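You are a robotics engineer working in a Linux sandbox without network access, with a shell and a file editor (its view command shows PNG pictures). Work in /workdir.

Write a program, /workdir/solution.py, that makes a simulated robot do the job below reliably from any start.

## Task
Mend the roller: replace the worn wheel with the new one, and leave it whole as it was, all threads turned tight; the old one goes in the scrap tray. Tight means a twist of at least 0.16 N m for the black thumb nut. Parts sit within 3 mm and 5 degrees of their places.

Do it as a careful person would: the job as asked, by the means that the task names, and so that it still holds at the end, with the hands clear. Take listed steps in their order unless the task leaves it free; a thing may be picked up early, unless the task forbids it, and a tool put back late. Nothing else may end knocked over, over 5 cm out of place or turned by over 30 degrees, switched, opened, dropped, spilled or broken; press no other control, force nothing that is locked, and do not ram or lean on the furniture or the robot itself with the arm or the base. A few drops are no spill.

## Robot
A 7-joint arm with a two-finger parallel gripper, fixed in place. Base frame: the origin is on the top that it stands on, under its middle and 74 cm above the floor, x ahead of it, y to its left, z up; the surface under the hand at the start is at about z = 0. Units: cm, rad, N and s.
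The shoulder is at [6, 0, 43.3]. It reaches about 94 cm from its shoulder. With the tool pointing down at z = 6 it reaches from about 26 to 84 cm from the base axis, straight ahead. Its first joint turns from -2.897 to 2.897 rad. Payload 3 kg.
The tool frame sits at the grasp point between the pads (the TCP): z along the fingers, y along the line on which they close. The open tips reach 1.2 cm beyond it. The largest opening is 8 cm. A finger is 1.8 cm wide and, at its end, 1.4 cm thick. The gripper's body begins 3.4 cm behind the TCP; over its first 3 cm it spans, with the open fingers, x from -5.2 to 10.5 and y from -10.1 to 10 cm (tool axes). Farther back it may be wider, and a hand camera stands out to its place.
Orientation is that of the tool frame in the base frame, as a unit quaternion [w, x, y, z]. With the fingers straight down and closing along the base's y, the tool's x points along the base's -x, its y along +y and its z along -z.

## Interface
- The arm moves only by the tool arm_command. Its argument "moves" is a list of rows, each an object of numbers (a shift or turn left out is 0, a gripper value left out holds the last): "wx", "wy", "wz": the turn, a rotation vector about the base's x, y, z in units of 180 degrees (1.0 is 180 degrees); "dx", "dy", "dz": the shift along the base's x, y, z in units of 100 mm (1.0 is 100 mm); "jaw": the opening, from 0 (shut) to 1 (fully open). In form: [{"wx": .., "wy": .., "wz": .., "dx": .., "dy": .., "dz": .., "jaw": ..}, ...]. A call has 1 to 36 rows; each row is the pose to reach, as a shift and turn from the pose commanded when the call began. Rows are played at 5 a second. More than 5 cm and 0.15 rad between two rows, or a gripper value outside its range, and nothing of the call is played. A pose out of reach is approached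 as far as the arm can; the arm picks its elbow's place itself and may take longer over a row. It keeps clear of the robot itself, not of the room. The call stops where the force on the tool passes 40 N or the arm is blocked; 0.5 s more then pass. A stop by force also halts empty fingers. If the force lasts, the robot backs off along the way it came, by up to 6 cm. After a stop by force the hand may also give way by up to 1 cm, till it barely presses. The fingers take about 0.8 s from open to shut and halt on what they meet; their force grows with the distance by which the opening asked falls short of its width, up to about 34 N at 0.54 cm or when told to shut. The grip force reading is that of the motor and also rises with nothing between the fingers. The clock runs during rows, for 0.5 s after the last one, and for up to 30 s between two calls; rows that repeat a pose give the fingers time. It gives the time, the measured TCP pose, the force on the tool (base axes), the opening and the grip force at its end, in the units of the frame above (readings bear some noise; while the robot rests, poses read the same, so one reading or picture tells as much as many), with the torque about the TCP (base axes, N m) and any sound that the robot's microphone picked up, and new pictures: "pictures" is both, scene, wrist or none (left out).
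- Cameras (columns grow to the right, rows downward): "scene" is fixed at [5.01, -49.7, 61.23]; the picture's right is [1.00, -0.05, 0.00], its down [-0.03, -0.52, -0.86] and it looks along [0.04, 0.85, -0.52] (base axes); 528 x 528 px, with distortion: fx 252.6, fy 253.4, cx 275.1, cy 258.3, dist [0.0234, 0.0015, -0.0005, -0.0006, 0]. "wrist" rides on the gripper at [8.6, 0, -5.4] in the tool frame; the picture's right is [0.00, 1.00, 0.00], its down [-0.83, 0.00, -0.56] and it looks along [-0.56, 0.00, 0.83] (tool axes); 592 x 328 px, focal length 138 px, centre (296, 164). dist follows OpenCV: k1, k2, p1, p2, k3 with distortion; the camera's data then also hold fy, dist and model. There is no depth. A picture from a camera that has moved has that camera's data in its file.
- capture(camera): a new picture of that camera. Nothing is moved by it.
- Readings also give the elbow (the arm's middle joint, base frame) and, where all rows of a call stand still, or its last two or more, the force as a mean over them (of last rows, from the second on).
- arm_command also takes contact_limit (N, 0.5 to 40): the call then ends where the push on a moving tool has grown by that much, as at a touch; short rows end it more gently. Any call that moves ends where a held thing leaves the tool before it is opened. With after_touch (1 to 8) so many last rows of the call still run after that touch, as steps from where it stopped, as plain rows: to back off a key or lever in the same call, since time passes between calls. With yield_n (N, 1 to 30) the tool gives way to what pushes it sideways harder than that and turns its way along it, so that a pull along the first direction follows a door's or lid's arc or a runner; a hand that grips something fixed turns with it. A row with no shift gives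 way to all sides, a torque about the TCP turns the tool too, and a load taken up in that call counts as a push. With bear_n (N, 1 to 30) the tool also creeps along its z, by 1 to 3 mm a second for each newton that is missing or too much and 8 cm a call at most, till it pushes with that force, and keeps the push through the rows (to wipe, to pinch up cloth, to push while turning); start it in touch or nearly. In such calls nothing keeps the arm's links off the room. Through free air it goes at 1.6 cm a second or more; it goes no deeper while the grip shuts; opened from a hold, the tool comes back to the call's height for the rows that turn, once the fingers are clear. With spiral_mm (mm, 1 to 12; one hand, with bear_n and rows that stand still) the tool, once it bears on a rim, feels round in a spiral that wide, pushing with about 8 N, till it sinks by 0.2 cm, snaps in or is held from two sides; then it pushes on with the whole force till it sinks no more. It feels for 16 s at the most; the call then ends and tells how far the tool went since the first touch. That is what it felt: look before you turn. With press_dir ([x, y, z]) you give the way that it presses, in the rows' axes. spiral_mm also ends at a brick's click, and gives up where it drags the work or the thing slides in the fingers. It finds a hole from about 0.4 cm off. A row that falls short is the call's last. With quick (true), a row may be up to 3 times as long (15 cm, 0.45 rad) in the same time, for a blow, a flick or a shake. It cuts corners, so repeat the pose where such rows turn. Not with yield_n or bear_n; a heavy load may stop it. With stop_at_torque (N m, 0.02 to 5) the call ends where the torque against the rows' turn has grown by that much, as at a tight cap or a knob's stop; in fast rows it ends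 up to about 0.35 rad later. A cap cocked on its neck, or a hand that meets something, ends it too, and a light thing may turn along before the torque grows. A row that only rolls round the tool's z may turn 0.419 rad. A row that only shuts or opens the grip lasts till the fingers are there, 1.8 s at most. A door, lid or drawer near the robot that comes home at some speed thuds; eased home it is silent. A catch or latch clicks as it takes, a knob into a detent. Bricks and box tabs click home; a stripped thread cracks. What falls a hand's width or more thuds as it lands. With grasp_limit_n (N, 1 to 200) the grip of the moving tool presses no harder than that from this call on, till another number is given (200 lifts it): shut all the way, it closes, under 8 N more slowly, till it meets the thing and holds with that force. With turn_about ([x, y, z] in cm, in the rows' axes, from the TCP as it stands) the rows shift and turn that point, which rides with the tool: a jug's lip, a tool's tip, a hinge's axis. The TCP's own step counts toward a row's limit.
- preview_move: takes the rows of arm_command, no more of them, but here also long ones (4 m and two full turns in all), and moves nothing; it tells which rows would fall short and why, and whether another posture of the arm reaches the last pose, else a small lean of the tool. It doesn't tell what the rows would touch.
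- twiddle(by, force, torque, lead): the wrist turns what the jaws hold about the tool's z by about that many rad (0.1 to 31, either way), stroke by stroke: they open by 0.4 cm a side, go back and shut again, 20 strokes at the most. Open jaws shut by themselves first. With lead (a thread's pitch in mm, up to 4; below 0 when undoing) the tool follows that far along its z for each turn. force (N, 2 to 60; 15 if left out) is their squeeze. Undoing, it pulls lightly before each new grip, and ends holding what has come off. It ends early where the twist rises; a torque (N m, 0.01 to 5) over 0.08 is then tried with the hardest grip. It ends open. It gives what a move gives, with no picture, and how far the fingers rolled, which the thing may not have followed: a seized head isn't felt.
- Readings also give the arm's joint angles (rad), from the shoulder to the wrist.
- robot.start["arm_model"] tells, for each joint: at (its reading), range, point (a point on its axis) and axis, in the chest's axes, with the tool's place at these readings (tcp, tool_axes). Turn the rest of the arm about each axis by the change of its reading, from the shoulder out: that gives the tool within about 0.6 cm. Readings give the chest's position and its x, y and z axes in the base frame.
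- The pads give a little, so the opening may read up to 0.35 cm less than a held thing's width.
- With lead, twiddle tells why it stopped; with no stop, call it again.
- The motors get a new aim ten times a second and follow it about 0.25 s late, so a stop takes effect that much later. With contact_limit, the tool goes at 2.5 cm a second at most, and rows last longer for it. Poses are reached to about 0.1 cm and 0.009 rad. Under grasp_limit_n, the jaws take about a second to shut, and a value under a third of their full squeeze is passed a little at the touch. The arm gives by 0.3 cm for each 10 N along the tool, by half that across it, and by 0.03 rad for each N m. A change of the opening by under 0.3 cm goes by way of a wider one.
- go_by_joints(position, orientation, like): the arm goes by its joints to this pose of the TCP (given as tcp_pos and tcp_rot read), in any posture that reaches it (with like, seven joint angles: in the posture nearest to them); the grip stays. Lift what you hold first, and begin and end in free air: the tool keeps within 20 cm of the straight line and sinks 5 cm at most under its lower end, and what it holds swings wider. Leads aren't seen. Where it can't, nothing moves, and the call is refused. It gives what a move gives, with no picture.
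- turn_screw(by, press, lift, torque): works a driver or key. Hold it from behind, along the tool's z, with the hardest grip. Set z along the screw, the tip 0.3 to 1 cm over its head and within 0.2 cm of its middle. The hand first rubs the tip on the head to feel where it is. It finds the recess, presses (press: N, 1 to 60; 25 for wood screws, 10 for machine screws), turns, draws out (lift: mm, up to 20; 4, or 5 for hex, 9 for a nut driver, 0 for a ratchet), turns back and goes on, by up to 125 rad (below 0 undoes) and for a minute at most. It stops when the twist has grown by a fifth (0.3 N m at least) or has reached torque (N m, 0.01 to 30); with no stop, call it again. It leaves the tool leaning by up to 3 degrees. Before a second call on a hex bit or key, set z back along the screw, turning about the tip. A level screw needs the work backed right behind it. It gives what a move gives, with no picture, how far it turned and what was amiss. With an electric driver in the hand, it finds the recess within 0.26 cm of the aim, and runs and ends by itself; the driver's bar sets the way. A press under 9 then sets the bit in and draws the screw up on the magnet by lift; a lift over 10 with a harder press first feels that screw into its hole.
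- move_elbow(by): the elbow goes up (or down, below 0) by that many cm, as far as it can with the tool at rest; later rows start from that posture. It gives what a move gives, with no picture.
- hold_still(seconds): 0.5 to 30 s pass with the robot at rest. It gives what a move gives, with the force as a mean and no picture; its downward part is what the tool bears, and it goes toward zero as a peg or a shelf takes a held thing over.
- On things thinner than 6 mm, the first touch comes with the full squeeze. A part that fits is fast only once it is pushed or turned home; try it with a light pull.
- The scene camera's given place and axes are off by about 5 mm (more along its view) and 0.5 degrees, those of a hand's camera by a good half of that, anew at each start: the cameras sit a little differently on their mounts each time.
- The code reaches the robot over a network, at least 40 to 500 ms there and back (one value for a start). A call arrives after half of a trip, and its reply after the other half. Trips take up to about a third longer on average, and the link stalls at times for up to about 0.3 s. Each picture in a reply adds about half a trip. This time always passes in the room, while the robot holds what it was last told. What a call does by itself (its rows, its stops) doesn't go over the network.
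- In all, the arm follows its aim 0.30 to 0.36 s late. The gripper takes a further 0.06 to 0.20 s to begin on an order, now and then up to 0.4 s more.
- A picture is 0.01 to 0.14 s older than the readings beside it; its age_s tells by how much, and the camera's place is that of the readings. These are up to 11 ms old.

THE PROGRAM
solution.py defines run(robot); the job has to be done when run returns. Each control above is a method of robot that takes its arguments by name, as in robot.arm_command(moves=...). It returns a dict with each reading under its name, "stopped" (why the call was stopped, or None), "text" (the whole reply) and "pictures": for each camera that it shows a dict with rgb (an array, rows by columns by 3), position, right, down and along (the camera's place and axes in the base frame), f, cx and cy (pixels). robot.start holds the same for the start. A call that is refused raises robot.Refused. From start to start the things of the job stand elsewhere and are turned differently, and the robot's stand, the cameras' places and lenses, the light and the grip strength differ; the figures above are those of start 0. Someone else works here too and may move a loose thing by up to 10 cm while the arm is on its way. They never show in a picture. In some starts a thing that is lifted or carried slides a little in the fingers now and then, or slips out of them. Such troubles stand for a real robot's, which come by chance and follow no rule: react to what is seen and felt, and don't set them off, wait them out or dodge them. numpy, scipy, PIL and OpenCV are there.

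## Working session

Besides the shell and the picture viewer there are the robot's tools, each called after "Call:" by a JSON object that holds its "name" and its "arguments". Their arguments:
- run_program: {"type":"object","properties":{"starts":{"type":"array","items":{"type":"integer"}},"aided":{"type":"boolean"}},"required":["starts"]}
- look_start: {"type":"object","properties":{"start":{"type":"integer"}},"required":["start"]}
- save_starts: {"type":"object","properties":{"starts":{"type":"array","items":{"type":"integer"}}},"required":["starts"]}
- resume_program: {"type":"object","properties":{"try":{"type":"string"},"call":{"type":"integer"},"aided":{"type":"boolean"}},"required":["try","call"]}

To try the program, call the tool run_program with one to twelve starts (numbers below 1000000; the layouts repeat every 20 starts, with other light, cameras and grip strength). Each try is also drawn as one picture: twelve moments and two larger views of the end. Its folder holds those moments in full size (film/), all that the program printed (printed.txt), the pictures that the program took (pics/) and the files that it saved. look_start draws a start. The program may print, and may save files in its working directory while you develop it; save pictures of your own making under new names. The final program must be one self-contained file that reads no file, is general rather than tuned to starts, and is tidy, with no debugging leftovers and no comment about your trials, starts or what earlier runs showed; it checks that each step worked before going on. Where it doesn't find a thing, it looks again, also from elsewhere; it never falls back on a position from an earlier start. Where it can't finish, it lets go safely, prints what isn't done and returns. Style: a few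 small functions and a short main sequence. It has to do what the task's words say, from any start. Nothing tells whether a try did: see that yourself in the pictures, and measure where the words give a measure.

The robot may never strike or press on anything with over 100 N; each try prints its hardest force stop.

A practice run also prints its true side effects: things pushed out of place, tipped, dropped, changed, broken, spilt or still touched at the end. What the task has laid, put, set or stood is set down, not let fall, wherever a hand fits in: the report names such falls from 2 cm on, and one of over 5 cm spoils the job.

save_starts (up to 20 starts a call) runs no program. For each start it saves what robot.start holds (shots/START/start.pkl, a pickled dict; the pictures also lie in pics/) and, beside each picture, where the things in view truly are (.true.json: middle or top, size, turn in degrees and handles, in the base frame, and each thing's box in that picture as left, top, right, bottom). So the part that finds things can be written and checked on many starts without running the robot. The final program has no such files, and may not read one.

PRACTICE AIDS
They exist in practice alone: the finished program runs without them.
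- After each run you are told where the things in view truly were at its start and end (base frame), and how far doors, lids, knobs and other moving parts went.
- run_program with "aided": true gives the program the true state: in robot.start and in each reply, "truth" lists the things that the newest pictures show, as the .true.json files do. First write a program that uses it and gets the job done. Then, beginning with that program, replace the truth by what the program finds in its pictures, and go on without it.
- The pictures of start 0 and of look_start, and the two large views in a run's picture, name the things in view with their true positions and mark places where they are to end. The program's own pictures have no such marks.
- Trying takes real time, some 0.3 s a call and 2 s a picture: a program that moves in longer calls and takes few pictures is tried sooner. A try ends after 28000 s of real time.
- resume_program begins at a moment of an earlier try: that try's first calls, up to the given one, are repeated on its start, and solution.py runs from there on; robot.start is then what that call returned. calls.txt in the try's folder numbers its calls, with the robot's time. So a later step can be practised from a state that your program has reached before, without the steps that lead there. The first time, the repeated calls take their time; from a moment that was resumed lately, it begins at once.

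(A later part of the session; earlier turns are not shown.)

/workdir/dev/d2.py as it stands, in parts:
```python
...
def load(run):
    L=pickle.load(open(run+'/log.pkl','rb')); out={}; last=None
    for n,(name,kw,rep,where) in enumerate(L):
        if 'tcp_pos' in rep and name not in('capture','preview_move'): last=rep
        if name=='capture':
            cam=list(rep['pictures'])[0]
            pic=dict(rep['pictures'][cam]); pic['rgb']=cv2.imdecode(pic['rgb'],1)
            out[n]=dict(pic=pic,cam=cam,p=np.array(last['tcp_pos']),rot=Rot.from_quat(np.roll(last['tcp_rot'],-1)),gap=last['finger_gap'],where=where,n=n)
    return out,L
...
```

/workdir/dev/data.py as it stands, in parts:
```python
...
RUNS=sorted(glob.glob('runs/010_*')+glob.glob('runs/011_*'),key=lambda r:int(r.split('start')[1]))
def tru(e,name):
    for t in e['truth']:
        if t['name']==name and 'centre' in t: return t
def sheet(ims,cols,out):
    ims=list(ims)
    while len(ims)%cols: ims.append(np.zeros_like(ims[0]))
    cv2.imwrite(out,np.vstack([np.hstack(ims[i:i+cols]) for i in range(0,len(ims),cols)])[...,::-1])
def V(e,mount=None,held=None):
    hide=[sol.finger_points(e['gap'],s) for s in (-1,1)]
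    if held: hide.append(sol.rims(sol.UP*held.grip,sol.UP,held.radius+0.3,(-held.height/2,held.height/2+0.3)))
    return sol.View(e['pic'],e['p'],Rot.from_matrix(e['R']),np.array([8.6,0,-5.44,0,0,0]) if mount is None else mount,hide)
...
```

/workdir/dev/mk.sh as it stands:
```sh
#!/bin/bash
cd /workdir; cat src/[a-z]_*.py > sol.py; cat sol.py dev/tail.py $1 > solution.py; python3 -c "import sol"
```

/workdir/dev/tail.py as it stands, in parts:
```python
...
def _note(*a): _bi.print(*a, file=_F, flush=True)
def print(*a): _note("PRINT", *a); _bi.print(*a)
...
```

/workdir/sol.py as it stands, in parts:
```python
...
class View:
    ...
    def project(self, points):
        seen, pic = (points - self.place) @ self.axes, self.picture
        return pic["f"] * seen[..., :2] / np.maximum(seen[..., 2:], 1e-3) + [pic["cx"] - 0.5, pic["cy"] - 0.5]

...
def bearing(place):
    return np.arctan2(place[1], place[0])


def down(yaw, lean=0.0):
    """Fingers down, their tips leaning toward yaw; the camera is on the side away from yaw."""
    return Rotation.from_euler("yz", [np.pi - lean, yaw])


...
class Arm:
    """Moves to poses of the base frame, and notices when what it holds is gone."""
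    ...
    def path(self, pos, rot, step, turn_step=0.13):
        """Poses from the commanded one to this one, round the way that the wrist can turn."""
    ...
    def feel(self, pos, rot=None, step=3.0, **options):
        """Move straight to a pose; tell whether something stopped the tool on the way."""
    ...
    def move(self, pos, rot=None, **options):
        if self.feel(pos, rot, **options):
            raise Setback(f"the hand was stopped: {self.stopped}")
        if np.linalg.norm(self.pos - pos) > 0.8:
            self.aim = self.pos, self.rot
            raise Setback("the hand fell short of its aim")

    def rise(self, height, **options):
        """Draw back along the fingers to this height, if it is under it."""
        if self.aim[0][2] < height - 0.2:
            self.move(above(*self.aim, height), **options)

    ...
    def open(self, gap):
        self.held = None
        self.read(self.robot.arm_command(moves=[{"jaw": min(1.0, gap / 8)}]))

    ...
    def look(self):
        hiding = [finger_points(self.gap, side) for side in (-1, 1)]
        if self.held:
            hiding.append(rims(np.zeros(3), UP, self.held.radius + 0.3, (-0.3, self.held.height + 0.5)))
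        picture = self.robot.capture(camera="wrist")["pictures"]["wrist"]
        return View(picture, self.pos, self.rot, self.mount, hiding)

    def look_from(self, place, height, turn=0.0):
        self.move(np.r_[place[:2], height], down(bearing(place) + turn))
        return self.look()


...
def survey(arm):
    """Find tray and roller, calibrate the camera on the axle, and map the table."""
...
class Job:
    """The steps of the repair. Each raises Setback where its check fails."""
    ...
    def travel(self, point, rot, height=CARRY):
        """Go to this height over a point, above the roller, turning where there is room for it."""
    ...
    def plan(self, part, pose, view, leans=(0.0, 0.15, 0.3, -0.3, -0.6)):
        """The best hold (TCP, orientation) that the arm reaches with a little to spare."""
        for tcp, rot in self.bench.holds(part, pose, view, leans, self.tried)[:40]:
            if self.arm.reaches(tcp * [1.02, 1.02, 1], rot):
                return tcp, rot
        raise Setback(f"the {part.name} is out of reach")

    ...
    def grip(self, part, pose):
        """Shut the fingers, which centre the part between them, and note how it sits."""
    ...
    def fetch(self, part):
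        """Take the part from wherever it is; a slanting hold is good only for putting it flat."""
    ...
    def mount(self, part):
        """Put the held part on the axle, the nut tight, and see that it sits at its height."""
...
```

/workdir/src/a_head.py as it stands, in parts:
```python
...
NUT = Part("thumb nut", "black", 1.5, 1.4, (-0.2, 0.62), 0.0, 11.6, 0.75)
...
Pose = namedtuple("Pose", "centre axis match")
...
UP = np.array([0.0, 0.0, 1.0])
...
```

```bash
cd /workdir && sed 's/persist><lambda>>//' runs/013_start19/log.txt | cut -c1-200 | grep -v "    fit .* 1 " | grep -v PREVIEW | sed -n '60,200p'
```

```text
56 park>set_down>rise 6 293.2 [41.18, 38.74, 5.28] gap 3.44 F [0.0, 0.4, -0.5]  
57 clear_hand>rise 10 295.9 [41.23, 38.85, 16.94] gap 3.44 F [0.2, 0.1, -0.6]  
58 fetch>take_off>travel 5 297.6 [41.22, 38.87, 16.91] gap 3.44 F [0.0, -0.7, -0.5]  
59 fetch>take_off>travel 8 299.9 [53.38, 28.3, 17.01] gap 3.44 F [0.0, 0.0, 0.2]  
60 fetch>take_off>open 1 301.3 [53.38, 28.3, 17.0] gap 7.41 F [-0.2, 0.0, -0.3]  
61 fetch>take_off 4 304.7 [53.45, 28.45, 11.3] gap 7.41 F [-0.3, 0.3, 0.1]  
62 fetch>take_off 8 307.0 [53.56, 28.49, 9.27] gap 7.41 F [0.4, 0.5, -0.6]  
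63 fetch>take_off>grip>close_on 1 308.9 [53.58, 28.45, 9.27] gap 5.17 F [1.2, -2.6, 0.6]  
64 fetch>take_off 15 312.6 [53.57, 28.43, 15.42] gap 5.17 F [0.0, -0.1, -0.8]  
65 scrap>travel>rise 3 313.9 [53.56, 28.42, 16.91] gap 5.17 F [0.0, -0.2, -0.8]  
66 scrap>travel 5 315.7 [53.5, 28.31, 23.93] gap 5.17 F [0.4, 0.2, -0.8]  
67 scrap>look_at_tray>look PIC
    find_tray Tray(centre=array([46.81, 14.43]), yaw=np.float64(2.2689280275926285), match=np.float32(0.79817915))
69 scrap>travel 10 318.7 [53.55, 28.44, 23.99] gap 5.17 F [-0.9, -0.4, -1.2]  
70 scrap>travel 8 321.0 [46.63, 14.57, 24.01] gap 5.17 F [0.4, 0.4, -0.7]  
71 scrap>travel 5 322.7 [46.83, 14.45, 16.91] gap 5.17 F [-0.2, 0.8, -1.1]  
72 scrap 6 327.6 [46.77, 14.44, 7.52] gap 5.17 F [-0.8, -0.7, -0.6]  
73 scrap>look_at_tray>look PIC
    find_tray Tray(centre=array([46.21, 14.23]), yaw=np.float64(2.2689280275926285), match=np.float32(0.40199488))
74 scrap>set_down 4 330.3 [46.75, 14.44, 3.97] gap 5.17 F [0.4, 0.1, -1.1]  
75 scrap>set_down 17 332.7 [46.84, 14.43, 2.63] gap 5.17 F [0.4, -0.5, 1.3]  stopped in row 9: the force on the tool changed by as much a
76 scrap>set_down>open 1 333.8 [46.83, 14.43, 2.62] gap 6.34 F [0.2, 0.2, -1.2]  
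77 scrap>set_down>rise 6 335.7 [46.79, 14.45, 6.77] gap 6.34 F [-0.6, 0.0, 0.2]  
78 scrap>look PIC
79 clear_hand>rise 9 338.4 [46.8, 14.55, 17.03] gap 6.34 F [0.7, 0.2, -0.4]  
80 fetch>find>vantages>travel 8 340.7 [53.51, 28.38, 17.06] gap 6.34 F [-0.9, 0.4, 0.1]  
81 fetch>find>vantages>travel 10 343.4 [53.64, 28.41, 17.06] gap 6.34 F [-0.1, -0.6, -0.9]  
82 fetch>find>vantages>travel 3 344.8 [53.64, 28.41, 17.07] gap 6.34 F [-0.4, -0.5, -0.2]  
83 fetch>find>vantages>look PIC
84 fetch>find>vantages>travel 5 346.9 [53.62, 28.37, 24.02] gap 6.34 F [-0.3, -0.3, 0.0]  
85 fetch>find>vantages>look PIC
87 fetch>find>travel 23 353.3 [53.58, 28.43, 24.03] gap 6.34 F [0.4, 0.1, -0.7]  
88 fetch>find>travel 4 354.8 [53.53, 28.42, 24.03] gap 6.34 F [0.1, 0.2, 0.8]  
89 fetch>find>travel 6 356.7 [63.37, 31.77, 24.03] gap 6.34 F [0.5, 0.1, 0.0]  
90 fetch>find>travel 5 358.4 [63.39, 31.88, 16.93] gap 6.34 F [0.2, -0.3, 0.6]  
91 fetch>find>look PIC
    fit new wheel 2 [58.81 30.84  2.35] tilt 3 match 0.48
92 fetch>find>vantages>travel 7 360.8 [53.51, 28.57, 24.01] gap 6.34 F [0.1, -0.1, -0.3]  
93 fetch>find>vantages>travel 15 364.5 [53.6, 28.42, 24.02] gap 6.34 F [-0.8, -0.1, -0.5]  
94 fetch>find>vantages>travel 3 365.8 [53.6, 28.41, 24.02] gap 6.34 F [-0.4, -0.5, 0.5]  
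95 fetch>find>vantages>look PIC
97 fetch>find>travel 17 370.5 [53.6, 28.43, 24.07] gap 6.34 F [0.0, 0.0, -0.5]  
98 fetch>find>travel 6 372.4 [62.64, 32.97, 24.18] gap 6.34 F [0.2, -0.7, 0.3]  
99 fetch>find>travel 5 374.1 [62.62, 32.9, 17.13] gap 6.34 F [-0.3, 0.0, 0.1]  
100 fetch>find>look PIC
    fit new wheel 2 [58.69 30.84  2.26] tilt 2 match 0.83
102 fetch>pick_up>travel 3 375.9 [62.77, 33.06, 17.1] gap 6.34 F [-0.2, -0.5, 0.4]  
103 fetch>pick_up>open 1 377.0 [62.77, 33.06, 17.09] gap 6.74 F [0.5, 0.6, -0.4]  
104 fetch>pick_up 6 382.2 [60.04, 31.62, 7.4] gap 6.74 F [-0.8, 0.0, 1.0]  
105 fetch>pick_up>look PIC
    fit new wheel 2 [58.71 30.83  2.2 ] tilt 3 match 0.84
106 fetch>pick_up 3 384.1 [59.72, 31.39, 6.35] gap 6.74 F [0.1, -0.1, 0.2]  
107 fetch>pick_up 13 387.5 [58.94, 31.03, 3.26] gap 6.74 F [-0.4, -0.6, -0.1]  
108 fetch>pick_up>grip>close_on 1 389.2 [58.96, 31.02, 3.27] gap 5.11 F [1.2, 0.1, 0.3]  
109 fetch>pick_up>rise 6 391.1 [59.94, 31.4, 6.2] gap 5.11 F [0.5, 0.4, -0.6]  
110 fetch>park>travel>rise 6 393.4 [62.74, 33.05, 17.19] gap 1.5 F [0.6, 0.9, -0.1]  stopped in row 6: the held thing left the tool; the commande
111 open 1 394.9 [62.74, 33.04, 17.18] gap 6.79 F [-0.4, 0.1, -0.2]  
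112 persist><lambda> hold_still 397.5 [62.74, 33.04, 17.18] gap 6.79 F [0.6, -0.5, -1.0]  
PRINT Setback: the new wheel left the fingers.
113 fetch>find>vantages>travel 6 399.4 [53.65, 28.38, 17.32] gap 6.79 F [0.0, -0.1, -0.4]  
114 fetch>find>vantages>travel 23 404.7 [53.55, 28.42, 17.21] gap 6.79 F [-0.4, 0.0, 0.3]  
115 fetch>find>vantages>travel 6 406.6 [53.5, 28.4, 17.2] gap 6.79 F [0.7, 0.9, 0.7]  
116 fetch>find>vantages>travel 6 408.6 [62.61, 33.15, 16.97] gap 6.79 F [-0.1, 0.5, 0.6]  
117 fetch>find>vantages>look PIC
119 fetch>find>travel 6 411.1 [53.6, 28.55, 17.01] gap 6.79 F [-0.1, -0.8, 0.7]  
120 fetch>find>travel 22 416.2 [53.66, 28.49, 16.99] gap 6.79 F [-0.2, 0.3, 0.0]  
121 fetch>find>travel 4 417.7 [57.82, 27.42, 17.06] gap 6.79 F [-0.7, -0.5, -1.3]  
122 fetch>find>look PIC
    fit new wheel 2 [64.95 20.94  2.97] tilt 44 match 0.90
125 fetch>pick_up>travel 3 419.7 [57.81, 27.43, 17.07] gap 6.79 F [-0.6, 0.1, -0.1]  
126 fetch>pick_up>open 1 420.6 [57.81, 27.43, 17.07] gap 6.79 F [-0.3, -0.3, -1.1]  
127 fetch>pick_up 6 426.2 [62.62, 23.23, 7.83] gap 6.79 F [0.0, 0.2, 0.7]  
128 fetch>pick_up>look PIC
    fit new wheel 2 [65.06 20.8   2.59] tilt 46 match 0.89
129 fetch>pick_up 3 428.2 [63.23, 22.57, 6.45] gap 6.79 F [0.3, 0.3, -0.8]  
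130 fetch>pick_up 15 432.0 [64.56, 21.19, 3.47] gap 6.79 F [0.2, -0.3, 0.0]  
131 fetch>pick_up>grip>close_on 1 433.7 [64.57, 21.19, 3.47] gap 5.29 F [-0.6, -0.2, 0.4]  
132 fetch>pick_up>rise 6 435.6 [62.97, 22.66, 6.48] gap 5.29 F [0.7, 0.5, -1.0]  
133 fetch>park>travel>rise 7 437.8 [57.66, 27.39, 17.11] gap 5.29 F [0.7, -1.1, -1.0]  
134 fetch>park>travel 10 440.5 [43.97, 44.8, 16.98] gap 5.29 F [0.5, 0.3, -1.1]  
135 fetch>park>travel 21 445.4 [43.99, 44.91, 17.08] gap 5.29 F [-0.3, 0.1, -1.2]  
136 fetch>park>travel 3 446.7 [43.99, 44.9, 17.07] gap 5.29 F [0.1, 0.2, -1.1]  
137 fetch>park>look PIC
138 fetch>park 5 448.6 [37.43, 44.71, 17.0] gap 5.29 F [0.3, -0.5, -1.0]  
139 fetch>park>set_down 7 455.0 [37.46, 44.83, 3.69] gap 5.29 F [0.0, 0.7, -0.7]  
140 fetch>park>set_down 17 456.9 [37.46, 44.74, 2.96] gap 5.29 F [-0.3, -0.3, 0.1]  stopped in row 6: the force on the tool changed by as much a
141 fetch>park>set_down>open 1 458.2 [37.46, 44.74, 2.96] gap 6.39 F [-0.2, -0.5, 0.0]  
142 fetch>park>set_down>rise 7 460.3 [37.09, 44.25, 6.94] gap 6.39 F [-0.8, -0.4, -0.2]  
143 fetch>find>vantages>travel>rise 6 462.2 [36.07, 43.31, 16.85] gap 6.39 F [-0.3, 0.4, 1.0]  
144 fetch>find>vantages>travel 4 463.8 [37.57, 44.85, 17.03] gap 6.39 F [-0.1, -0.3, -0.7]  
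145 fetch>find>vantages>look PIC
147 fetch>find>travel 3 465.6 [37.69, 44.47, 17.03] gap 6.39 F [0.6, 0.1, -0.3]  
148 fetch>find>look PIC
    fit new wheel 2 [37.65 44.4   1.63] tilt 2 match 0.93
150 fetch>pick_up>travel 3 467.3 [37.69, 44.48, 17.03] gap 6.39 F [0.4, -0.1, -0.1]  
151 fetch>pick_up>open 1 468.4 [37.73, 44.36, 17.02] gap 6.8 F [0.5, 0.3, -0.4]  
152 fetch>pick_up 6 473.6 [37.7, 44.42, 6.73] gap 6.8 F [0.8, -0.1, -0.4]  
153 fetch>pick_up>look PIC
    fit new wheel 2 [37.71 44.43  1.34] tilt 0 match 0.91
154 fetch>pick_up 3 475.6 [37.76, 44.45, 5.44] gap 6.8 F [-0.7, 0.3, 1.2]  
155 fetch>pick_up 13 478.9 [37.68, 44.43, 2.35] gap 6.8 F [-0.1, -0.4, -0.1]  
156 fetch>pick_up>grip>close_on 1 480.6 [37.69, 44.42, 2.35] gap 5.03 F [-0.5, 0.0, -0.4]  
157 fetch>pick_up>rise 6 482.5 [37.67, 44.43, 5.34] gap 5.03 F [0.3, -0.5, -0.8]  
158 mount>slide_on>travel>rise 6 484.4 [37.69, 44.41, 17.29] gap 5.03 F [-0.1, -1.0, -2.2]  
159 mount>slide_on>travel 5 486.2 [37.67, 44.44, 17.09] gap 5.03 F [-0.7, 0.7, -1.0]  
160 mount>slide_on>travel 10 488.9 [53.63, 28.37, 17.0] gap 5.03 F [-0.1, -0.8, -1.0]  
161 mount>slide_on 4 490.4 [53.64, 28.38, 15.46] gap 5.03 F [0.3, 1.1, -0.7]  
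162 mount>slide_on 23 493.8 [53.6, 28.44, 13.14] gap 5.03 F [0.7, -0.2, -0.3]  stopped in row 14: the force on the tool changed by as much 
163 mount>slide_on>work 3 498.1 [53.59, 28.43, 9.34] gap 5.03 F [-0.2, 0.0, 0.3]  stopped in row 3: it sank and bears again, or is held from t
164 mount>slide_on>open 1 499.2 [53.59, 28.42, 9.33] gap 6.84 F [0.9, -0.6, 0.0]  
165 mount 8 501.6 [53.54, 28.46, 14.49] gap 6.84 F [-0.1, 0.1, 0.6]  
166 mount>look PIC
167 clear_hand>rise 4 503.3 [53.49, 28.45, 17.02] gap 6.84 F [-0.5, 0.0, -0.1]  
168 fetch>find>vantages>travel 8 505.6 [41.08, 38.92, 17.0] gap 6.84 F [-0.5, 0.9, -0.2]  
169 fetch>find>vantages>look PIC
171 fetch>find>travel 3 507.4 [41.18, 38.94, 16.98] gap 6.84 F [0.5, -0.3, -0.2]  
172 fetch>find>look PIC
    fit brass collar 2 [41.14 38.86  0.79] tilt 10 match 0.87
174 fetch>pick_up>travel 3 509.2 [41.14, 38.9, 16.97] gap 6.84 F [0.4, -0.5, 0.1]  
175 fetch>pick_up>open 1 511.6 [41.14, 38.89, 16.95] gap 3.82 F [-0.9, 0.3, -0.1]  
176 fetch>pick_up 6 517.3 [41.02, 38.79, 5.64] gap 3.82 F [-0.5, -0.2, -0.4]  
177 fetch>pick_up>look PIC
    fit brass collar 2 [41.19 38.87  0.64] tilt 2 match 0.87
178 fetch>pick_up 3 519.1 [41.11, 38.79, 4.51] gap 3.82 F [-0.1, 0.0, 0.6]  
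179 fetch>pick_up 12 522.2 [41.2, 38.9, 1.37] gap 3.82 F [0.6, -1.0, -0.2]  
180 fetch>pick_up>grip>close_on 1 523.9 [41.2, 38.9, 1.36] gap 2.12 F [-0.2, 0.3, 0.9]  
181 fetch>pick_up>rise 5 525.6 [41.14, 38.8, 4.36] gap 2.12 F [-0.9, 0.1, -0.2]  
182 mount>slide_on>travel>rise 7 527.8 [41.11, 38.93, 17.11] gap 2.12 F [0.4, -0.7, -0.5]  
183 mount>slide_on>travel 8 530.1 [53.66, 28.46, 17.03] gap 2.12 F [-0.1, -0.1, 0.1]  
184 mount>slide_on 5 531.8 [53.6, 28.47, 14.46] gap 2.12 F [-0.3, 0.1, -1.1]  
185 mount>slide_on 23 535.2 [53.63, 28.48, 12.15] gap 2.12 F [-0.7, 0.7, 0.1]  stopped in row 14: the force on the tool changed by as much 
186 mount>slide_on>work 3 550.5 [53.29, 28.28, 10.82] gap 2.04 F [-3.4, -1.0, 3.7]  stopped in row 3: the force on the tool passed its limit at 
187 mount>slide_on>open 1 551.6 [53.44, 28.33, 10.84] gap 3.88 F [-1.3, -0.6, -0.5]  
188 mount 6 553.5 [53.75, 28.49, 14.53] gap 3.88 F [0.3, -0.8, 0.7]  
189 mount>look PIC
190 clear_hand>rise 4 555.2 [53.68, 28.48, 16.94] gap 3.88 F [0.0, 0.0, 0.3]  
191 fetch>find>vantages>travel 5 556.9 [53.72, 28.47, 16.98] gap 3.88 F [1.1, 0.5, 1.3]  
192 fetch>find>vantages>travel 9 559.4 [44.22, 45.03, 17.06] gap 3.88 F [0.7, 0.2, 0.0]  
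193 fetch>find>vantages>look PIC
195 fetch>find>travel 3 561.2 [44.12, 44.98, 17.04] gap 3.88 F [0.1, 0.6, 0.4]  
196 fetch>find>look PIC
```

```bash
cd /workdir && sed 's/persist><lambda>>//' runs/013_start7/log.txt | cut -c1-200 | grep -v PREVIEW | grep -B8 -A32 "left the tool"; python3 - <<'EOF'
import sys; sys.path.insert(0,'dev')
from d2 import *
E,L=load('runs/013_start19'); print(L[186][2]['text']); print(L[110][2]['text'])
EOF
```

```text
116 fetch>pick_up>open 1 441.6 [49.27, 32.94, 16.98] gap 3.85 F [0.2, -0.1, 0.1]  
117 fetch>pick_up 6 447.5 [49.27, 32.91, 5.62] gap 3.85 F [0.0, 0.1, 0.1]  
118 fetch>pick_up>look PIC
    fit brass collar 2 [49.28 32.96  0.69] tilt 5 match 0.88
119 fetch>pick_up 3 449.7 [49.27, 32.93, 4.5] gap 3.85 F [-0.9, -0.2, -0.2]  
120 fetch>pick_up 13 453.2 [49.27, 32.94, 1.49] gap 3.85 F [0.1, -0.2, 0.4]  
121 fetch>pick_up>grip>close_on 1 455.1 [49.27, 32.94, 1.48] gap 2.09 F [0.7, 0.4, -0.3]  
122 fetch>pick_up>rise 6 457.3 [49.28, 32.95, 4.45] gap 2.09 F [0.6, -0.3, -0.1]  
123 mount>slide_on>travel>rise 7 459.7 [49.28, 32.97, 16.95] gap 0.02 F [-0.4, 0.8, -0.3]  stopped in row 7: the held thing left the tool; the commande
124 open 1 461.2 [49.28, 32.97, 16.95] gap 3.8 F [0.3, -1.5, -0.5]  
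125 persist><lambda> hold_still 463.9 [49.28, 32.97, 16.95] gap 3.8 F [0.2, 0.0, -0.2]  
PRINT Setback: the brass collar left the fingers.
126 fetch>find>vantages>travel 3 465.4 [49.28, 32.97, 16.95] gap 3.8 F [1.1, 0.4, 0.5]  
127 fetch>find>vantages>look PIC
    fit brass collar 1 [57.82 32.09  0.62] tilt 1 match 0.86
129 fetch>find>travel 5 468.2 [57.82, 32.06, 17.11] gap 3.8 F [-1.2, -0.6, 0.6]  
130 fetch>find>look PIC
    fit brass collar 2 [57.85 32.11  0.62] tilt 1 match 0.85
132 fetch>pick_up>travel 3 470.7 [57.81, 32.06, 17.11] gap 3.8 F [-0.6, 0.5, -0.4]  
133 fetch>pick_up>open 1 471.8 [57.8, 32.06, 17.11] gap 3.8 F [-0.3, 0.1, 0.1]  
134 fetch>pick_up 6 477.8 [57.92, 32.03, 5.45] gap 3.8 F [0.5, -0.1, 0.3]  
135 fetch>pick_up>look PIC
    fit brass collar 2 [57.84 32.1   0.65] tilt 3 match 0.88
136 fetch>pick_up 3 480.0 [57.84, 32.02, 4.51] gap 3.8 F [0.1, 0.3, 0.2]  
137 fetch>pick_up 13 483.5 [57.86, 32.09, 1.49] gap 3.8 F [-0.1, 0.2, -0.1]  
138 fetch>pick_up>grip>close_on 1 485.2 [57.86, 32.09, 1.48] gap 2.09 F [-0.4, 1.1, -0.7]  
139 fetch>pick_up>rise 6 487.4 [57.86, 32.1, 4.53] gap 2.09 F [0.8, -0.1, -0.4]  
140 mount>slide_on>travel>rise 7 489.7 [57.96, 32.11, 17.01] gap 2.09 F [0.0, 0.2, 0.3]  
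141 mount>slide_on>travel 6 491.8 [57.9, 32.13, 17.01] gap 2.09 F [0.3, 0.6, 0.8]  
142 mount>slide_on>travel 7 494.1 [67.82, 21.43, 17.08] gap 2.09 F [-1.1, 0.1, -0.1]  
143 mount>slide_on 5 496.0 [67.77, 21.42, 14.54] gap 2.09 F [0.2, -0.3, -0.5]  
144 mount>slide_on 23 500.7 [67.8, 21.34, 11.09] gap 2.09 F [-0.7, 0.6, 0.9]  stopped in row 20: the force on the tool changed by as much 
145 mount>slide_on>open 1 502.2 [67.79, 21.33, 11.08] gap 3.78 F [0.0, 0.0, 0.3]  
146 mount 6 504.3 [67.79, 21.34, 14.47] gap 3.78 F [0.3, -0.2, 0.2]  
147 mount>look PIC
    fit brass collar 1 [67.74 21.34 10.11] tilt 0 match 0.61
148 clear_hand>rise 4 506.5 [67.77, 21.34, 16.91] gap 3.78 F [0.6, -0.2, 0.0]  
149 fetch>find>vantages>travel 9 509.2 [55.29, 35.66, 16.96] gap 3.78 F [0.5, 0.8, 0.0]  
150 fetch>find>vantages>look PIC
    fit thumb nut 1 [56.   36.74  0.77] tilt 3 match 0.90
152 fetch>find>travel 3 511.7 [55.95, 36.64, 16.94] gap 3.78 F [0.4, 0.2, 0.8]  
clock: 550.5
tcp_pos: [53.29, 28.28, 10.82]
tcp_rot: [0.003, -0.238, 0.971, 0.001]
wrist_force: [-3.4, -1.0, 3.7]
mean force: [0.27, 0.63, 7.24]
ft_torque: [-0.05, 0.08, 0.01]
finger_gap: 2.04
grip_force: 24.9
joint angles: [0.483, 0.611, 0.047, 2.169, -0.079, 0.356, 0.113]
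elbow: [27.87, 12.04, 64.3]
joints allow a turn about the tool's z of: [2.793, -4.363]
the tool went since the first touch: [-0.35, -0.2, -0.13]
chest position: [-0.01, -0.02, 43.31]
chest axes: [[1.0, 0.0, 0.0], [0.0, 1.0, 0.0], [0.0, 0.0, 1.0]]
stops so far: 1, the hardest at 40 N
stopped in row 3: the force on the tool passed its limit at 40 N (the readings are from after the stop); the commanded pose is now the measured one
clock: 393.4
tcp_pos: [62.74, 33.05, 17.19]
tcp_rot: [0.034, 0.96, 0.237, -0.144]
wrist_force: [0.6, 0.9, -0.1]
mean force: [-0.08, -0.13, 0.39]
ft_torque: [-0.04, -0.03, -0.03]
finger_gap: 1.5
grip_force: 0.0
joint angles: [0.049, 0.958, 0.635, 1.435, -0.52, 1.239, -2.826]
elbow: [35.02, 6.21, 56.05]
joints allow a turn about the tool's z of: [5.411, -0.873]
chest position: [-0.01, -0.02, 43.31]
chest axes: [[1.0, 0.0, 0.0], [0.0, 1.0, 0.0], [0.0, 0.0, 1.0]]
stopped in row 6: the held thing left the tool; the commanded pose is now the measured one
```

View /workdir/runs/013_start12/film.png

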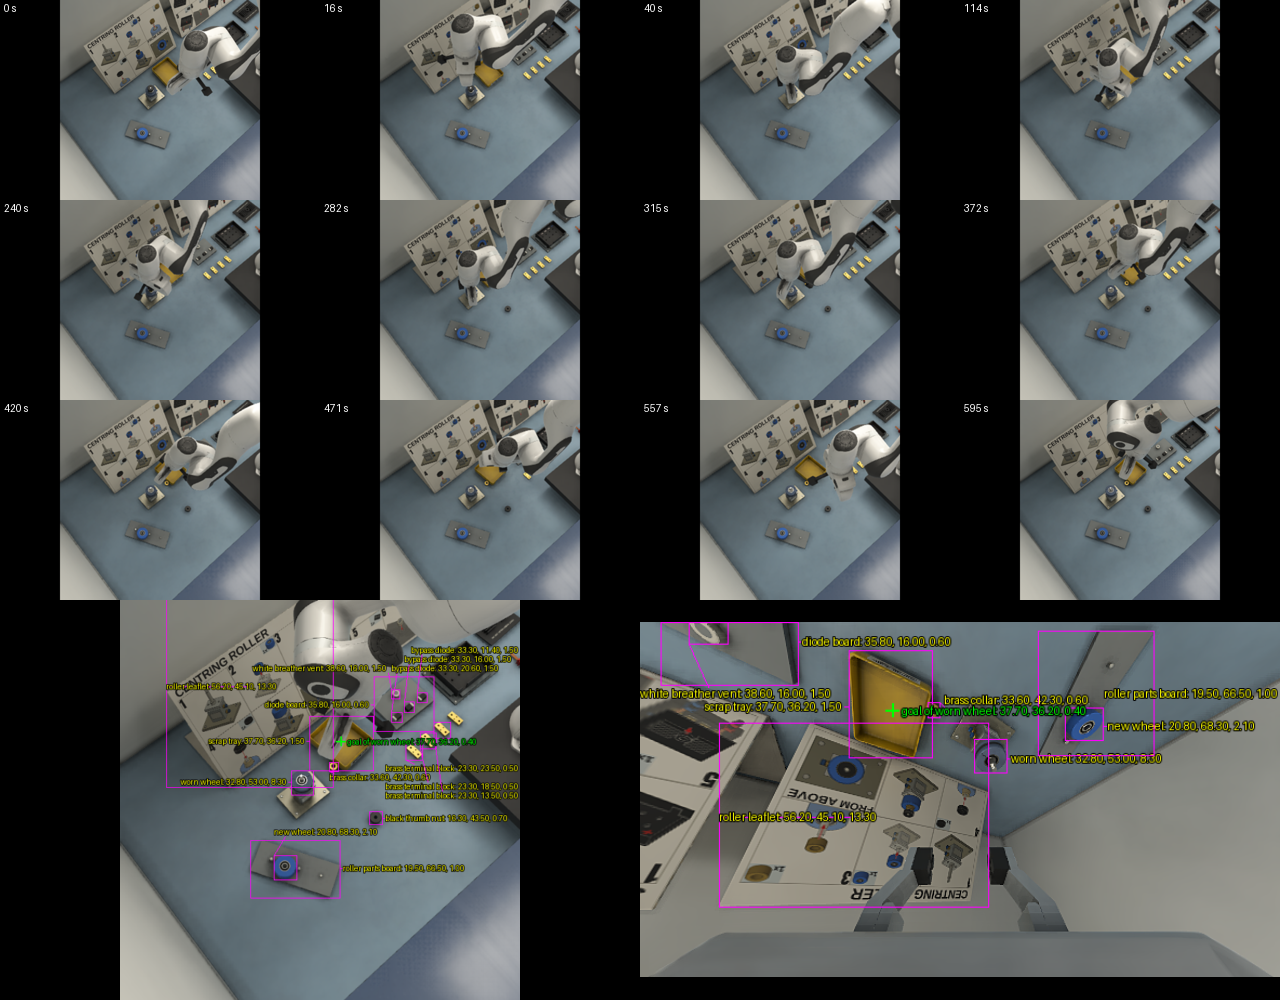

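```bash
cd /workdir && sed 's/persist><lambda>>//' runs/013_start1/log.txt | cut -c1-200 | grep -v PREVIEW | grep -B8 -A16 "passed its limit"; python3 - <<'EOF'
import sys; sys.path.insert(0,'dev')
from d2 import *
import glob
for r in sorted(glob.glob('runs/013_*')):
    L=pickle.load(open(r+'/log.pkl','rb'))
    print(r[9:], [(l[2]['tcp_pos'][2],l[2]['finger_gap'],l[2]['grip_force']) for l in L if l[3].endswith('close_on')])
    J=np.array([l[2]['joint angles'] for l in L if l[0]=='arm_command']); print('   ',J.min(0),J.max(0))
EOF
```

```text
    fit brass collar 2 [42.32 32.95  0.78] tilt 10 match 0.85
109 fetch>pick_up>travel 3 417.1 [41.98, 32.84, 16.5] gap 6.82 F [0.4, 1.1, -0.7]  
110 fetch>pick_up>open 1 419.2 [41.97, 32.85, 16.57] gap 3.83 F [-0.5, 0.1, -0.2]  
111 fetch>pick_up 6 424.9 [41.95, 32.83, 5.28] gap 3.83 F [0.3, 0.2, 0.5]  
112 fetch>pick_up>look PIC
    fit brass collar 2 [42.34 32.98  0.6 ] tilt 1 match 0.85
113 fetch>pick_up 3 426.7 [41.99, 32.84, 4.08] gap 3.83 F [1.0, 0.7, 0.7]  
114 fetch>pick_up 13 430.0 [42.08, 32.93, 1.24] gap 3.82 F [-0.8, -2.6, 3.7]  
115 fetch>pick_up>grip>close_on 1 431.2 [41.96, 32.98, 1.25] gap 2.29 F [0.6, 0.0, -0.1]  stopped in row 1: the force on the tool passed its limit at 
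116 fetch>pick_up>rise 6 433.1 [41.92, 32.96, 4.27] gap 2.5 F [0.9, -0.2, 1.0]  
117 mount>slide_on>travel>rise 7 435.3 [42.06, 33.03, 16.81] gap 2.5 F [0.0, -0.6, 0.2]  
118 mount>slide_on>travel 5 437.0 [41.94, 33.02, 16.77] gap 2.5 F [0.0, -0.4, -0.3]  
119 mount>slide_on>travel 10 439.7 [60.08, 21.19, 16.63] gap 2.5 F [-0.5, -0.5, -0.4]  
120 mount>slide_on 5 441.4 [59.98, 21.34, 14.1] gap 2.5 F [1.0, 0.6, -0.1]  
121 mount>slide_on 23 446.0 [60.04, 21.26, 10.83] gap 2.5 F [-0.8, -0.4, 0.3]  stopped in row 20: the force on the tool changed by as much 
122 mount>slide_on>open 1 447.1 [60.04, 21.25, 10.83] gap 3.83 F [-0.3, -1.0, -0.3]  
123 mount 6 449.1 [60.29, 21.37, 14.51] gap 3.83 F [-0.3, -0.1, 0.5]  
124 mount>look PIC
    fit brass collar 1 [60.67 21.35  9.68] tilt 0 match 0.00
PRINT Setback: the brass collar is not in its seat.
125 clear_hand>rise 4 450.8 [60.3, 21.39, 16.95] gap 3.83 F [-0.3, 0.1, 0.3]  
126 fetch>find>vantages>travel 3 452.1 [60.3, 21.39, 16.94] gap 3.83 F [-0.6, 0.3, -0.2]  
127 fetch>find>vantages>look PIC
    fit brass collar 1 [42.31 33.08  0.63] tilt 2 match 0.85
129 fetch>find>travel 5 454.3 [60.31, 21.37, 16.93] gap 3.83 F [0.4, -0.1, 0.4]  
start1 [(13.75, 2.87, 26.0), (11.0, 2.1, 21.9), (9.39, 5.14, 22.6), (3.25, 5.13, 23.1), (1.25, 2.29, 0.0), (1.36, 2.1, 21.6), (1.41, 2.91, 26.7)]
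    [-0.44 -0.29 -0.47  1.29 -0.91  0.09 -3.44] [0.86 1.16 0.83 2.61 0.55 0.87 1.17]
start11 [(13.56, 2.88, 23.2), (11.09, 2.11, 21.3), (9.36, 5.12, 22.3), (3.09, 5.09, 23.4), (2.3, 5.17, 22.8), (1.4, 2.11, 21.6), (1.49, 2.87, 23.1)]
    [-1.27 -0.33 -0.76  1.44 -0.84 -0.5  -3.53] [0.62 1.11 0.73 3.02 0.87 1.18 2.03]
start12 [(13.66, 2.76, 25.7), (11.01, 2.09, 25.6)]
    [ 0.21 -0.32 -1.08  1.65 -2.88 -0.58 -3.33] [2.13 0.92 0.93 2.81 0.98 0.86 1.57]
start15 [(13.48, 2.87, 20.6), (10.99, 2.1, 20.0), (9.37, 5.16, 20.2), (2.34, 5.15, 20.9), (1.39, 2.12, 22.4), (1.55, 2.87, 22.7)]
    [-1.04 -0.36 -0.75  1.77 -0.69 -0.07 -3.47] [0.24 0.97 0.64 2.65 0.84 0.98 1.55]
start19 [(13.8, 2.79, 23.9), (10.95, 2.12, 22.8), (9.27, 5.17, 23.9), (3.27, 5.11, 23.9), (3.47, 5.29, 22.8), (2.35, 5.03, 23.9), (1.36, 2.12, 22.7), (1.44, 2.77, 23.8)]
    [-0.38 -0.35 -0.73  1.43 -1.22 -0.02 -3.39] [1.31 1.13 0.89 2.74 0.84 1.34 1.04]
start2 [(13.56, 2.78, 20.7), (11.01, 2.13, 20.5), (9.33, 5.16, 21.0), (3.08, 5.15, 21.1), (1.45, 2.13, 21.2), (1.53, 2.81, 23.1)]
    [-0.32 -0.24 -0.7   1.1  -0.89  0.2  -3.46] [1.12 1.28 0.79 2.52 0.79 0.93 1.22]
start3 [(13.73, 2.76, 26.3), (11.05, 2.11, 21.7), (9.41, 5.17, 21.7), (3.14, 5.1, 22.2), (1.36, 2.13, 22.4), (1.4, 2.78, 22.4)]
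    [-0.38 -0.34 -0.46  0.95 -0.98 -0.   -3.37] [1.04 1.34 0.89 2.75 0.55 0.97 1.17]
start5 [(13.64, 2.84, 24.4), (10.95, 2.11, 23.7), (9.35, 5.15, 23.5), (2.83, 5.33, 22.1), (2.36, 5.16, 23.9), (1.5, 2.11, 22.1), (1.53, 2.84, 22.4)]
    [-0.31 -0.08 -0.53  0.87 -0.86 -0.33 -3.31] [0.91 1.44 0.78 2.67 0.6  0.91 1.16]
start6 [(13.59, 2.75, 25.0), (10.99, 2.05, 23.4), (9.38, 4.97, 24.3), (3.04, 5.17, 25.0), (1.31, 2.11, 23.0), (1.48, 2.79, 23.0)]
    [-0.83 -0.56 -1.14  1.94 -1.03 -0.28 -3.54] [1.37 0.88 0.94 2.9  0.9  0.8  0.93]
start7 [(13.55, 2.91, 22.1), (10.96, 2.09, 21.7), (9.36, 5.11, 22.0), (3.13, 5.07, 21.6), (1.48, 2.09, 21.2), (1.48, 2.09, 21.4), (1.5, 2.89, 21.4)]
    [-0.34 -0.02 -0.58  1.09 -0.82  0.23 -3.37] [0.9  1.25 0.76 2.4  0.66 1.2  1.13]
start8 [(13.76, 2.73, 23.3), (11.0, 2.12, 22.0), (9.32, 5.1, 22.8), (2.33, 5.12, 22.5), (2.36, 4.95, 23.2), (1.5, 2.12, 22.3), (1.43, 2.75, 23.0)]
    [-0.58 -0.29 -0.39  1.01 -0.94 -0.16 -3.4 ] [0.77 1.34 0.88 2.71 0.45 0.8  1.22]
start9 [(13.64, 2.83, 25.0), (10.98, 2.13, 24.8), (9.29, 5.14, 24.4), (3.21, 4.92, 24.1), (1.45, 2.12, 22.7), (1.39, 2.84, 23.7)]
    [-0.19 -0.41 -0.59  1.   -0.8   0.23 -3.4 ] [0.93 1.31 0.74 2.56 0.66 0.99 1.15]
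```

```bash
cd /workdir && sed 's/persist><lambda>>//' runs/013_start1/log.txt | cut -c1-200 | grep -v "fit .* 1 " | sed -n '/^96 /,/^110 /p'; python3 - <<'EOF'
import sys; sys.path.insert(0,'dev')
from d2 import *
import glob,collections,re
C=collections.Counter()
for r in sorted(glob.glob('runs/013_*')):
    L=pickle.load(open(r+'/log.pkl','rb'))
    for n,l in enumerate(L):
        if l[0]=='arm_command' and 'out of reach' in l[2]['text'] and not r.endswith('12'): print(r,n,l[3][-30:],[x for x in l[2]['text'].split('\n') if 'out of reach' in x][0][:170])
        if l[0] not in('start','capture','preview_move'):
            for x in l[2]['text'].split('\n'): C[re.sub(r'-?[\d.]+','#',x)[:110]]+=1
for k,v in C.most_common(): print(v,k)
print(L[5][2].keys())
EOF
```

```text
96 mount>slide_on 23 379.6 [60.7, 21.33, 13.1] gap 5.13 F [2.6, 3.3, -3.3]  stopped in row 15: the force on the tool changed by as much 
97 mount>slide_on>work 3 402.9 [60.72, 21.33, 9.44] gap 5.12 F [6.3, 3.4, 3.8]  
98 mount>slide_on>open 1 404.9 [60.72, 21.33, 9.43] gap 6.82 F [0.3, 0.1, -1.1]  
99 mount 8 407.2 [60.32, 21.29, 14.24] gap 6.82 F [0.1, -0.1, -0.8]  
100 mount>look PIC
101 clear_hand>rise 4 409.0 [60.34, 21.29, 16.68] gap 6.82 F [0.3, 0.2, 0.0]  
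102 fetch>find>vantages>travel 5 410.7 [60.42, 21.22, 16.75] gap 6.82 F [-0.9, -0.7, 0.2]  
103 fetch>find>vantages>travel 10 413.4 [41.98, 32.84, 16.5] gap 6.82 F [0.4, 0.8, 0.4]  
104 fetch>find>vantages>look PIC
105 fetch>find>plan>reaches PREVIEW every row is in reach
106 fetch>find>travel 3 415.2 [41.98, 32.84, 16.5] gap 6.82 F [0.1, -0.2, 0.0]  
107 fetch>find>look PIC
    fit brass collar 2 [42.32 32.95  0.78] tilt 10 match 0.85
108 fetch>pick_up>plan>reaches PREVIEW every row is in reach
109 fetch>pick_up>travel 3 417.1 [41.98, 32.84, 16.5] gap 6.82 F [0.4, 1.1, -0.7]  
110 fetch>pick_up>open 1 419.2 [41.97, 32.85, 16.57] gap 3.83 F [-0.5, 0.1, -0.2]  
1656 clock: #
1656 tcp_pos: [#, #, #]
1656 tcp_rot: [#, #, #, #]
1656 wrist_force: [#, #, #]
1656 ft_torque: [#, #, #]
1656 finger_gap: #
1656 grip_force: #
1656 joint angles: [#, #, #, #, #, #, #]
1656 elbow: [#, #, #]
1656 chest position: [#, #, #]
1656 chest axes: [[#, #, #], [#, #, #], [#, #, #]]
1573 joints allow a turn about the tool's z of: [#, #]
1523 mean force: [#, #, #]
82 stops so far: #, the hardest at # N
80 fingers rolled: #
80 strokes: #
73 stopped in row #: the force on the tool changed by as much as was asked; the commanded pose now lies on the ro
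23 the tool went since the first touch: [#, #, #]
22 stopped: the twist at the wrist rose to the torque asked for
21 stopped in row #: it sank and bears again, or is held from two sides; the commanded pose is now the measured o
14 out of reach, approached as far as the arm can: row # (row #: joint #, # at its end (# is at the shoulder); sh
12 stopped: it has come off its thread and is still held
3 stopped in row #: the held thing left the tool; the commanded pose is now the measured one
2 stopped in row #: the force on the tool passed its limit at # N (the readings are from after the stop); the co
2 heard: thud
dict_keys(['stopped', 'text', 'clock', 'tcp_pos', 'tcp_rot', 'wrist_force', 'mean force', 'ft_torque', 'finger_gap', 'grip_force', 'joint angles', 'elbow', "joints allow a turn about the tool's z of", 'chest position', 'chest axes', 'pictures'])
```

```bash
cd /workdir && python3 - <<'EOF'
import sys; sys.path.insert(0,'dev')
from data import *
L=load(RUNS[3])
seen=set()
for e in L[-8:]:
    for t in e['truth']:
        if t['name'] not in seen and t['name'] in list(P)+['scrap tray','roller leaflet','roller parts board','centring roller']: seen.add(t['name']); print(t)
print({t['name'] for e in L for t in e['truth']})
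ims=[]
for e in L:
    t=tru(e,'black thumb nut')
    if t and e['p'][2]<7 and np.linalg.norm(e['p'][:2]-t['centre'][:2])<3:
        v=V(e); u=np.int32(v.project(np.array(t['centre']))); ims.append(cv2.resize(np.uint8(np.clip((e['pic']['rgb'][u[1]-30:u[1]+30,u[0]-30:u[0]+30]/255)**0.5*300,0,255)),None,fx=8,fy=8,interpolation=cv2.INTER_CUBIC))
print(len(ims))
if ims: sheet(ims[:3],min(3,len(ims)),'v/a.png')
EOF
cat runs/013_start12/calls.txt | head -5
```

```text
{'name': 'new wheel', 'centre': [53.6, 28.4, 8.3], 'size': [5.2, 4.9, 2.6], 'yaw': 116.0, 'tilt': 0, 'foot_top_z': [7.0, 9.6]}
{'name': 'brass collar', 'centre': [53.6, 28.4, 10.2], 'size': [2.2, 2.1, 1.2], 'yaw': -149.0, 'tilt': 0, 'foot_top_z': [9.6, 10.8]}
{'name': 'black thumb nut', 'centre': [37.3, 33.4, 0.7], 'size': [3.0, 2.8, 1.4], 'yaw': 46.0, 'tilt': 0, 'foot_top_z': [0.0, 1.4]}
{'name': 'worn wheel', 'centre': [46.6, 14.3, 1.7], 'size': [5.2, 4.9, 2.6], 'yaw': -147.0, 'tilt': 0, 'foot_top_z': [0.4, 3.0]}
{'name': 'scrap tray', 'top': [46.5, 14.3, 0.4], 'size': [10.2, 12.2], 'yaw': -135.0}
{'name': 'roller parts board', 'centre': [62.8, 39.0, 1.0], 'size': [8.0, 20.0, 2.0], 'yaw': -135.0, 'tilt': 0, 'foot_top_z': [0.0, 2.0]}
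{'name': 'roller leaflet', 'centre': [69.0, 10.2, 13.3], 'size': [42.0, 19.3, 26.5], 'yaw': -134.0, 'tilt': 0, 'foot_top_z': [0.0, 26.5]}
{'roller parts board', 'new wheel', 'white breather vent', 'worn wheel', 'brass terminal block', 'scrap tray', 'brass collar', 'bypass diode', 'diode board', 'black thumb nut', 'junction box housing', 'roller leaflet'}
5
1 1.4 s arm_command
2 4.6 s arm_command
3 4.8 s capture
4 7.9 s arm_command
5 8.1 s capture
```

```bash
cd /workdir && cat > dev/x1.py <<'EOF'

def truth_of(arm, name):
    rep = arm.robot.capture(camera="wrist")
    for t in rep.get("truth", []):
        if name in t["name"]: _note("TRUTH", t); return t

def _run(robot):
    arm = Arm(robot); job = Job(arm, survey(arm)); bench = job.bench
    job.fetch(NUT)
    y = bench.yard; b = bearing(y)
    for lean, z in ((-1.5, 7.5), (-1.7, 9.0), (-1.9, 11.0)):
        job.travel(y, down(b), 20)
        arm.move(np.r_[y[:2], 20], down(b, lean))
        arm.move(np.r_[y[:2], z], contact_limit=5)
        arm.open(5); robot.hold_still(seconds=2)
        arm.move(np.r_[y[:2], 20]); arm.move(np.r_[y[:2], 17], down(b))
        t = truth_of(arm, "nut"); c = np.array(t["centre"])
        for turn in (0, 1.6):
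            arm.look_from(c, 17, turn); arm.look_from(c, 6, turn); arm.rise(17)
        job.last_place[NUT] = c
        if t["tilt"] > 150: break
        try: job.fetch(NUT)
        except Setback as e: _note("SB", e); return
    rot = down(bearing(c))
    job.travel(c, rot); arm.open(4.6); arm.move(np.r_[c[:2], 4]); arm.feel(np.r_[c[:2], 1.5], step=0.3, contact_limit=5)
    job.grip(NUT, Pose(c, UP, 1)); arm.rise(17); arm.look()
    try: job.mount(NUT)
    except Setback as e: _note("SB", e)
    arm.rise(15); truth_of(arm, "nut"); arm.rise(25)
EOF
dev/mk.sh dev/x1.py
```

```text
(no output)
```

Call:
{"name": "run_program", "arguments": {"starts": [2,3], "aided": true}}

```text
start 2: the program crashed; ended at 253 s after 35 calls; force stops 0; side effects: lift nut is still touched; picture: runs/014_start2/film.png
truly, at the start (base frame, cm): new wheel middle [70.7, 36.3, 2.1], turned 7.0 degrees; brass collar middle [64.2, 24.9, 10.2], turned -135.0 degrees; black thumb nut middle [64.2, 24.9, 11.6], turned -135.0 degrees; worn wheel middle [64.2, 24.9, 8.3], turned -135.0 degrees; scrap tray top [57.1, 10.7, 0.4], turned -135.0 degrees
truly, at the end (base frame, cm): new wheel middle [70.7, 36.3, 2.1], turned 7.0 degrees; brass collar middle [64.2, 24.9, 10.2], turned -135.0 degrees; black thumb nut middle [51.2, 38.7, 16.3], turned 76.0 degrees; worn wheel middle [64.2, 24.9, 8.3], turned -135.0 degrees; scrap tray top [57.1, 10.7, 0.4], turned -135.0 degrees; roller parts board middle [75.2, 34.8, 1.0], turned -152.0 degrees; scrap tray middle [57.1, 10.7, 1.5], turned -135.0 degrees; brass terminal block middle [36.6, 10.7, 0.5], turned -132.0 degrees; brass terminal block middle [33.1, 7.2, 0.5], turned -137.0 degrees; bypass diode middle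 [41.6, 1.6, 1.5], turned -135.0 degrees; roller leaflet middle [78.7, 6.3, 13.3], turned -135.0 degrees; brass terminal block middle [29.6, 3.7, 0.5], turned -135.0 degrees
Traceback (most recent call last):
  File "solution.py", line 935, in run
    try: _run(_Spy(robot))
         ~~~~^^^^^^^^^^^^^
  File "solution.py", line 951, in _run
    arm.move(np.r_[y[:2], z], contact_limit=5)
    ~~~~~~~~^^^^^^^^^^^^^^^^^^^^^^^^^^^^^^^^^^
  File "solution.py", line 499, in move
    raise Setback("the hand fell short of its aim")
<run_path>.Setback: the hand fell short of its aim

start 3: the program crashed; ended at 255 s after 36 calls; force stops 0; side effects: lift nut is still touched; picture: runs/014_start3/film.png
truly, at the start (base frame, cm): new wheel middle [67.6, 44.2, 2.1], turned -46.0 degrees; brass collar middle [53.6, 28.4, 10.2], turned -135.0 degrees; black thumb nut middle [53.6, 28.4, 11.6], turned -135.0 degrees; worn wheel middle [53.6, 28.4, 8.3], turned -135.0 degrees; scrap tray top [46.5, 14.3, 0.4], turned -135.0 degrees; scrap tray middle [46.5, 14.3, 1.5], turned -135.0 degrees; bypass diode middle [31.0, 5.2, 1.5], turned -135.0 degrees; roller leaflet middle [74.5, 13.7, 13.3], turned -134.0 degrees; brass terminal block middle [26.0, 14.3, 0.5], turned -132.0 degrees; bypass diode middle [27.8, 1.9, 1.5], turned 45.0 degrees; white breather vent middle [31.5, -1.8, 1.5], turned -135.0 degrees; diode board middle [29.6, 0.1, 0.6], turned -135.0 degrees; roller parts board middle [65.2, 41.1, 1.0], turned -106.0 degrees
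truly, at the end (base frame, cm): new wheel middle [67.6, 44.2, 2.1], turned -46.0 degrees; brass collar middle [53.6, 28.4, 10.2], turned -135.0 degrees; black thumb nut middle [43.3, 44.1, 16.3], turned 46.0 degrees; worn wheel middle [53.6, 28.4, 8.3], turned -135.0 degrees; scrap tray top [46.5, 14.3, 0.4], turned -135.0 degrees; roller parts board middle [65.2, 41.1, 1.0], turned -106.0 degrees; scrap tray middle [46.5, 14.3, 1.5], turned -135.0 degrees; brass terminal block middle [26.0, 14.3, 0.5], turned -132.0 degrees; brass terminal block middle [22.5, 10.7, 0.5], turned -137.0 degrees; roller leaflet middle [74.5, 13.7, 13.3], turned -134.0 degrees; bypass diode middle [31.0, 5.2, 1.5], turned -135.0 degrees
Traceback (most recent call last):
  File "solution.py", line 935, in run
    try: _run(_Spy(robot))
         ~~~~^^^^^^^^^^^^^
  File "solution.py", line 951, in _run
    arm.move(np.r_[y[:2], z], contact_limit=5)
    ~~~~~~~~^^^^^^^^^^^^^^^^^^^^^^^^^^^^^^^^^^
  File "solution.py", line 499, in move
    raise Setback("the hand fell short of its aim")
<run_path>.Setback: the hand fell short of its aim
```

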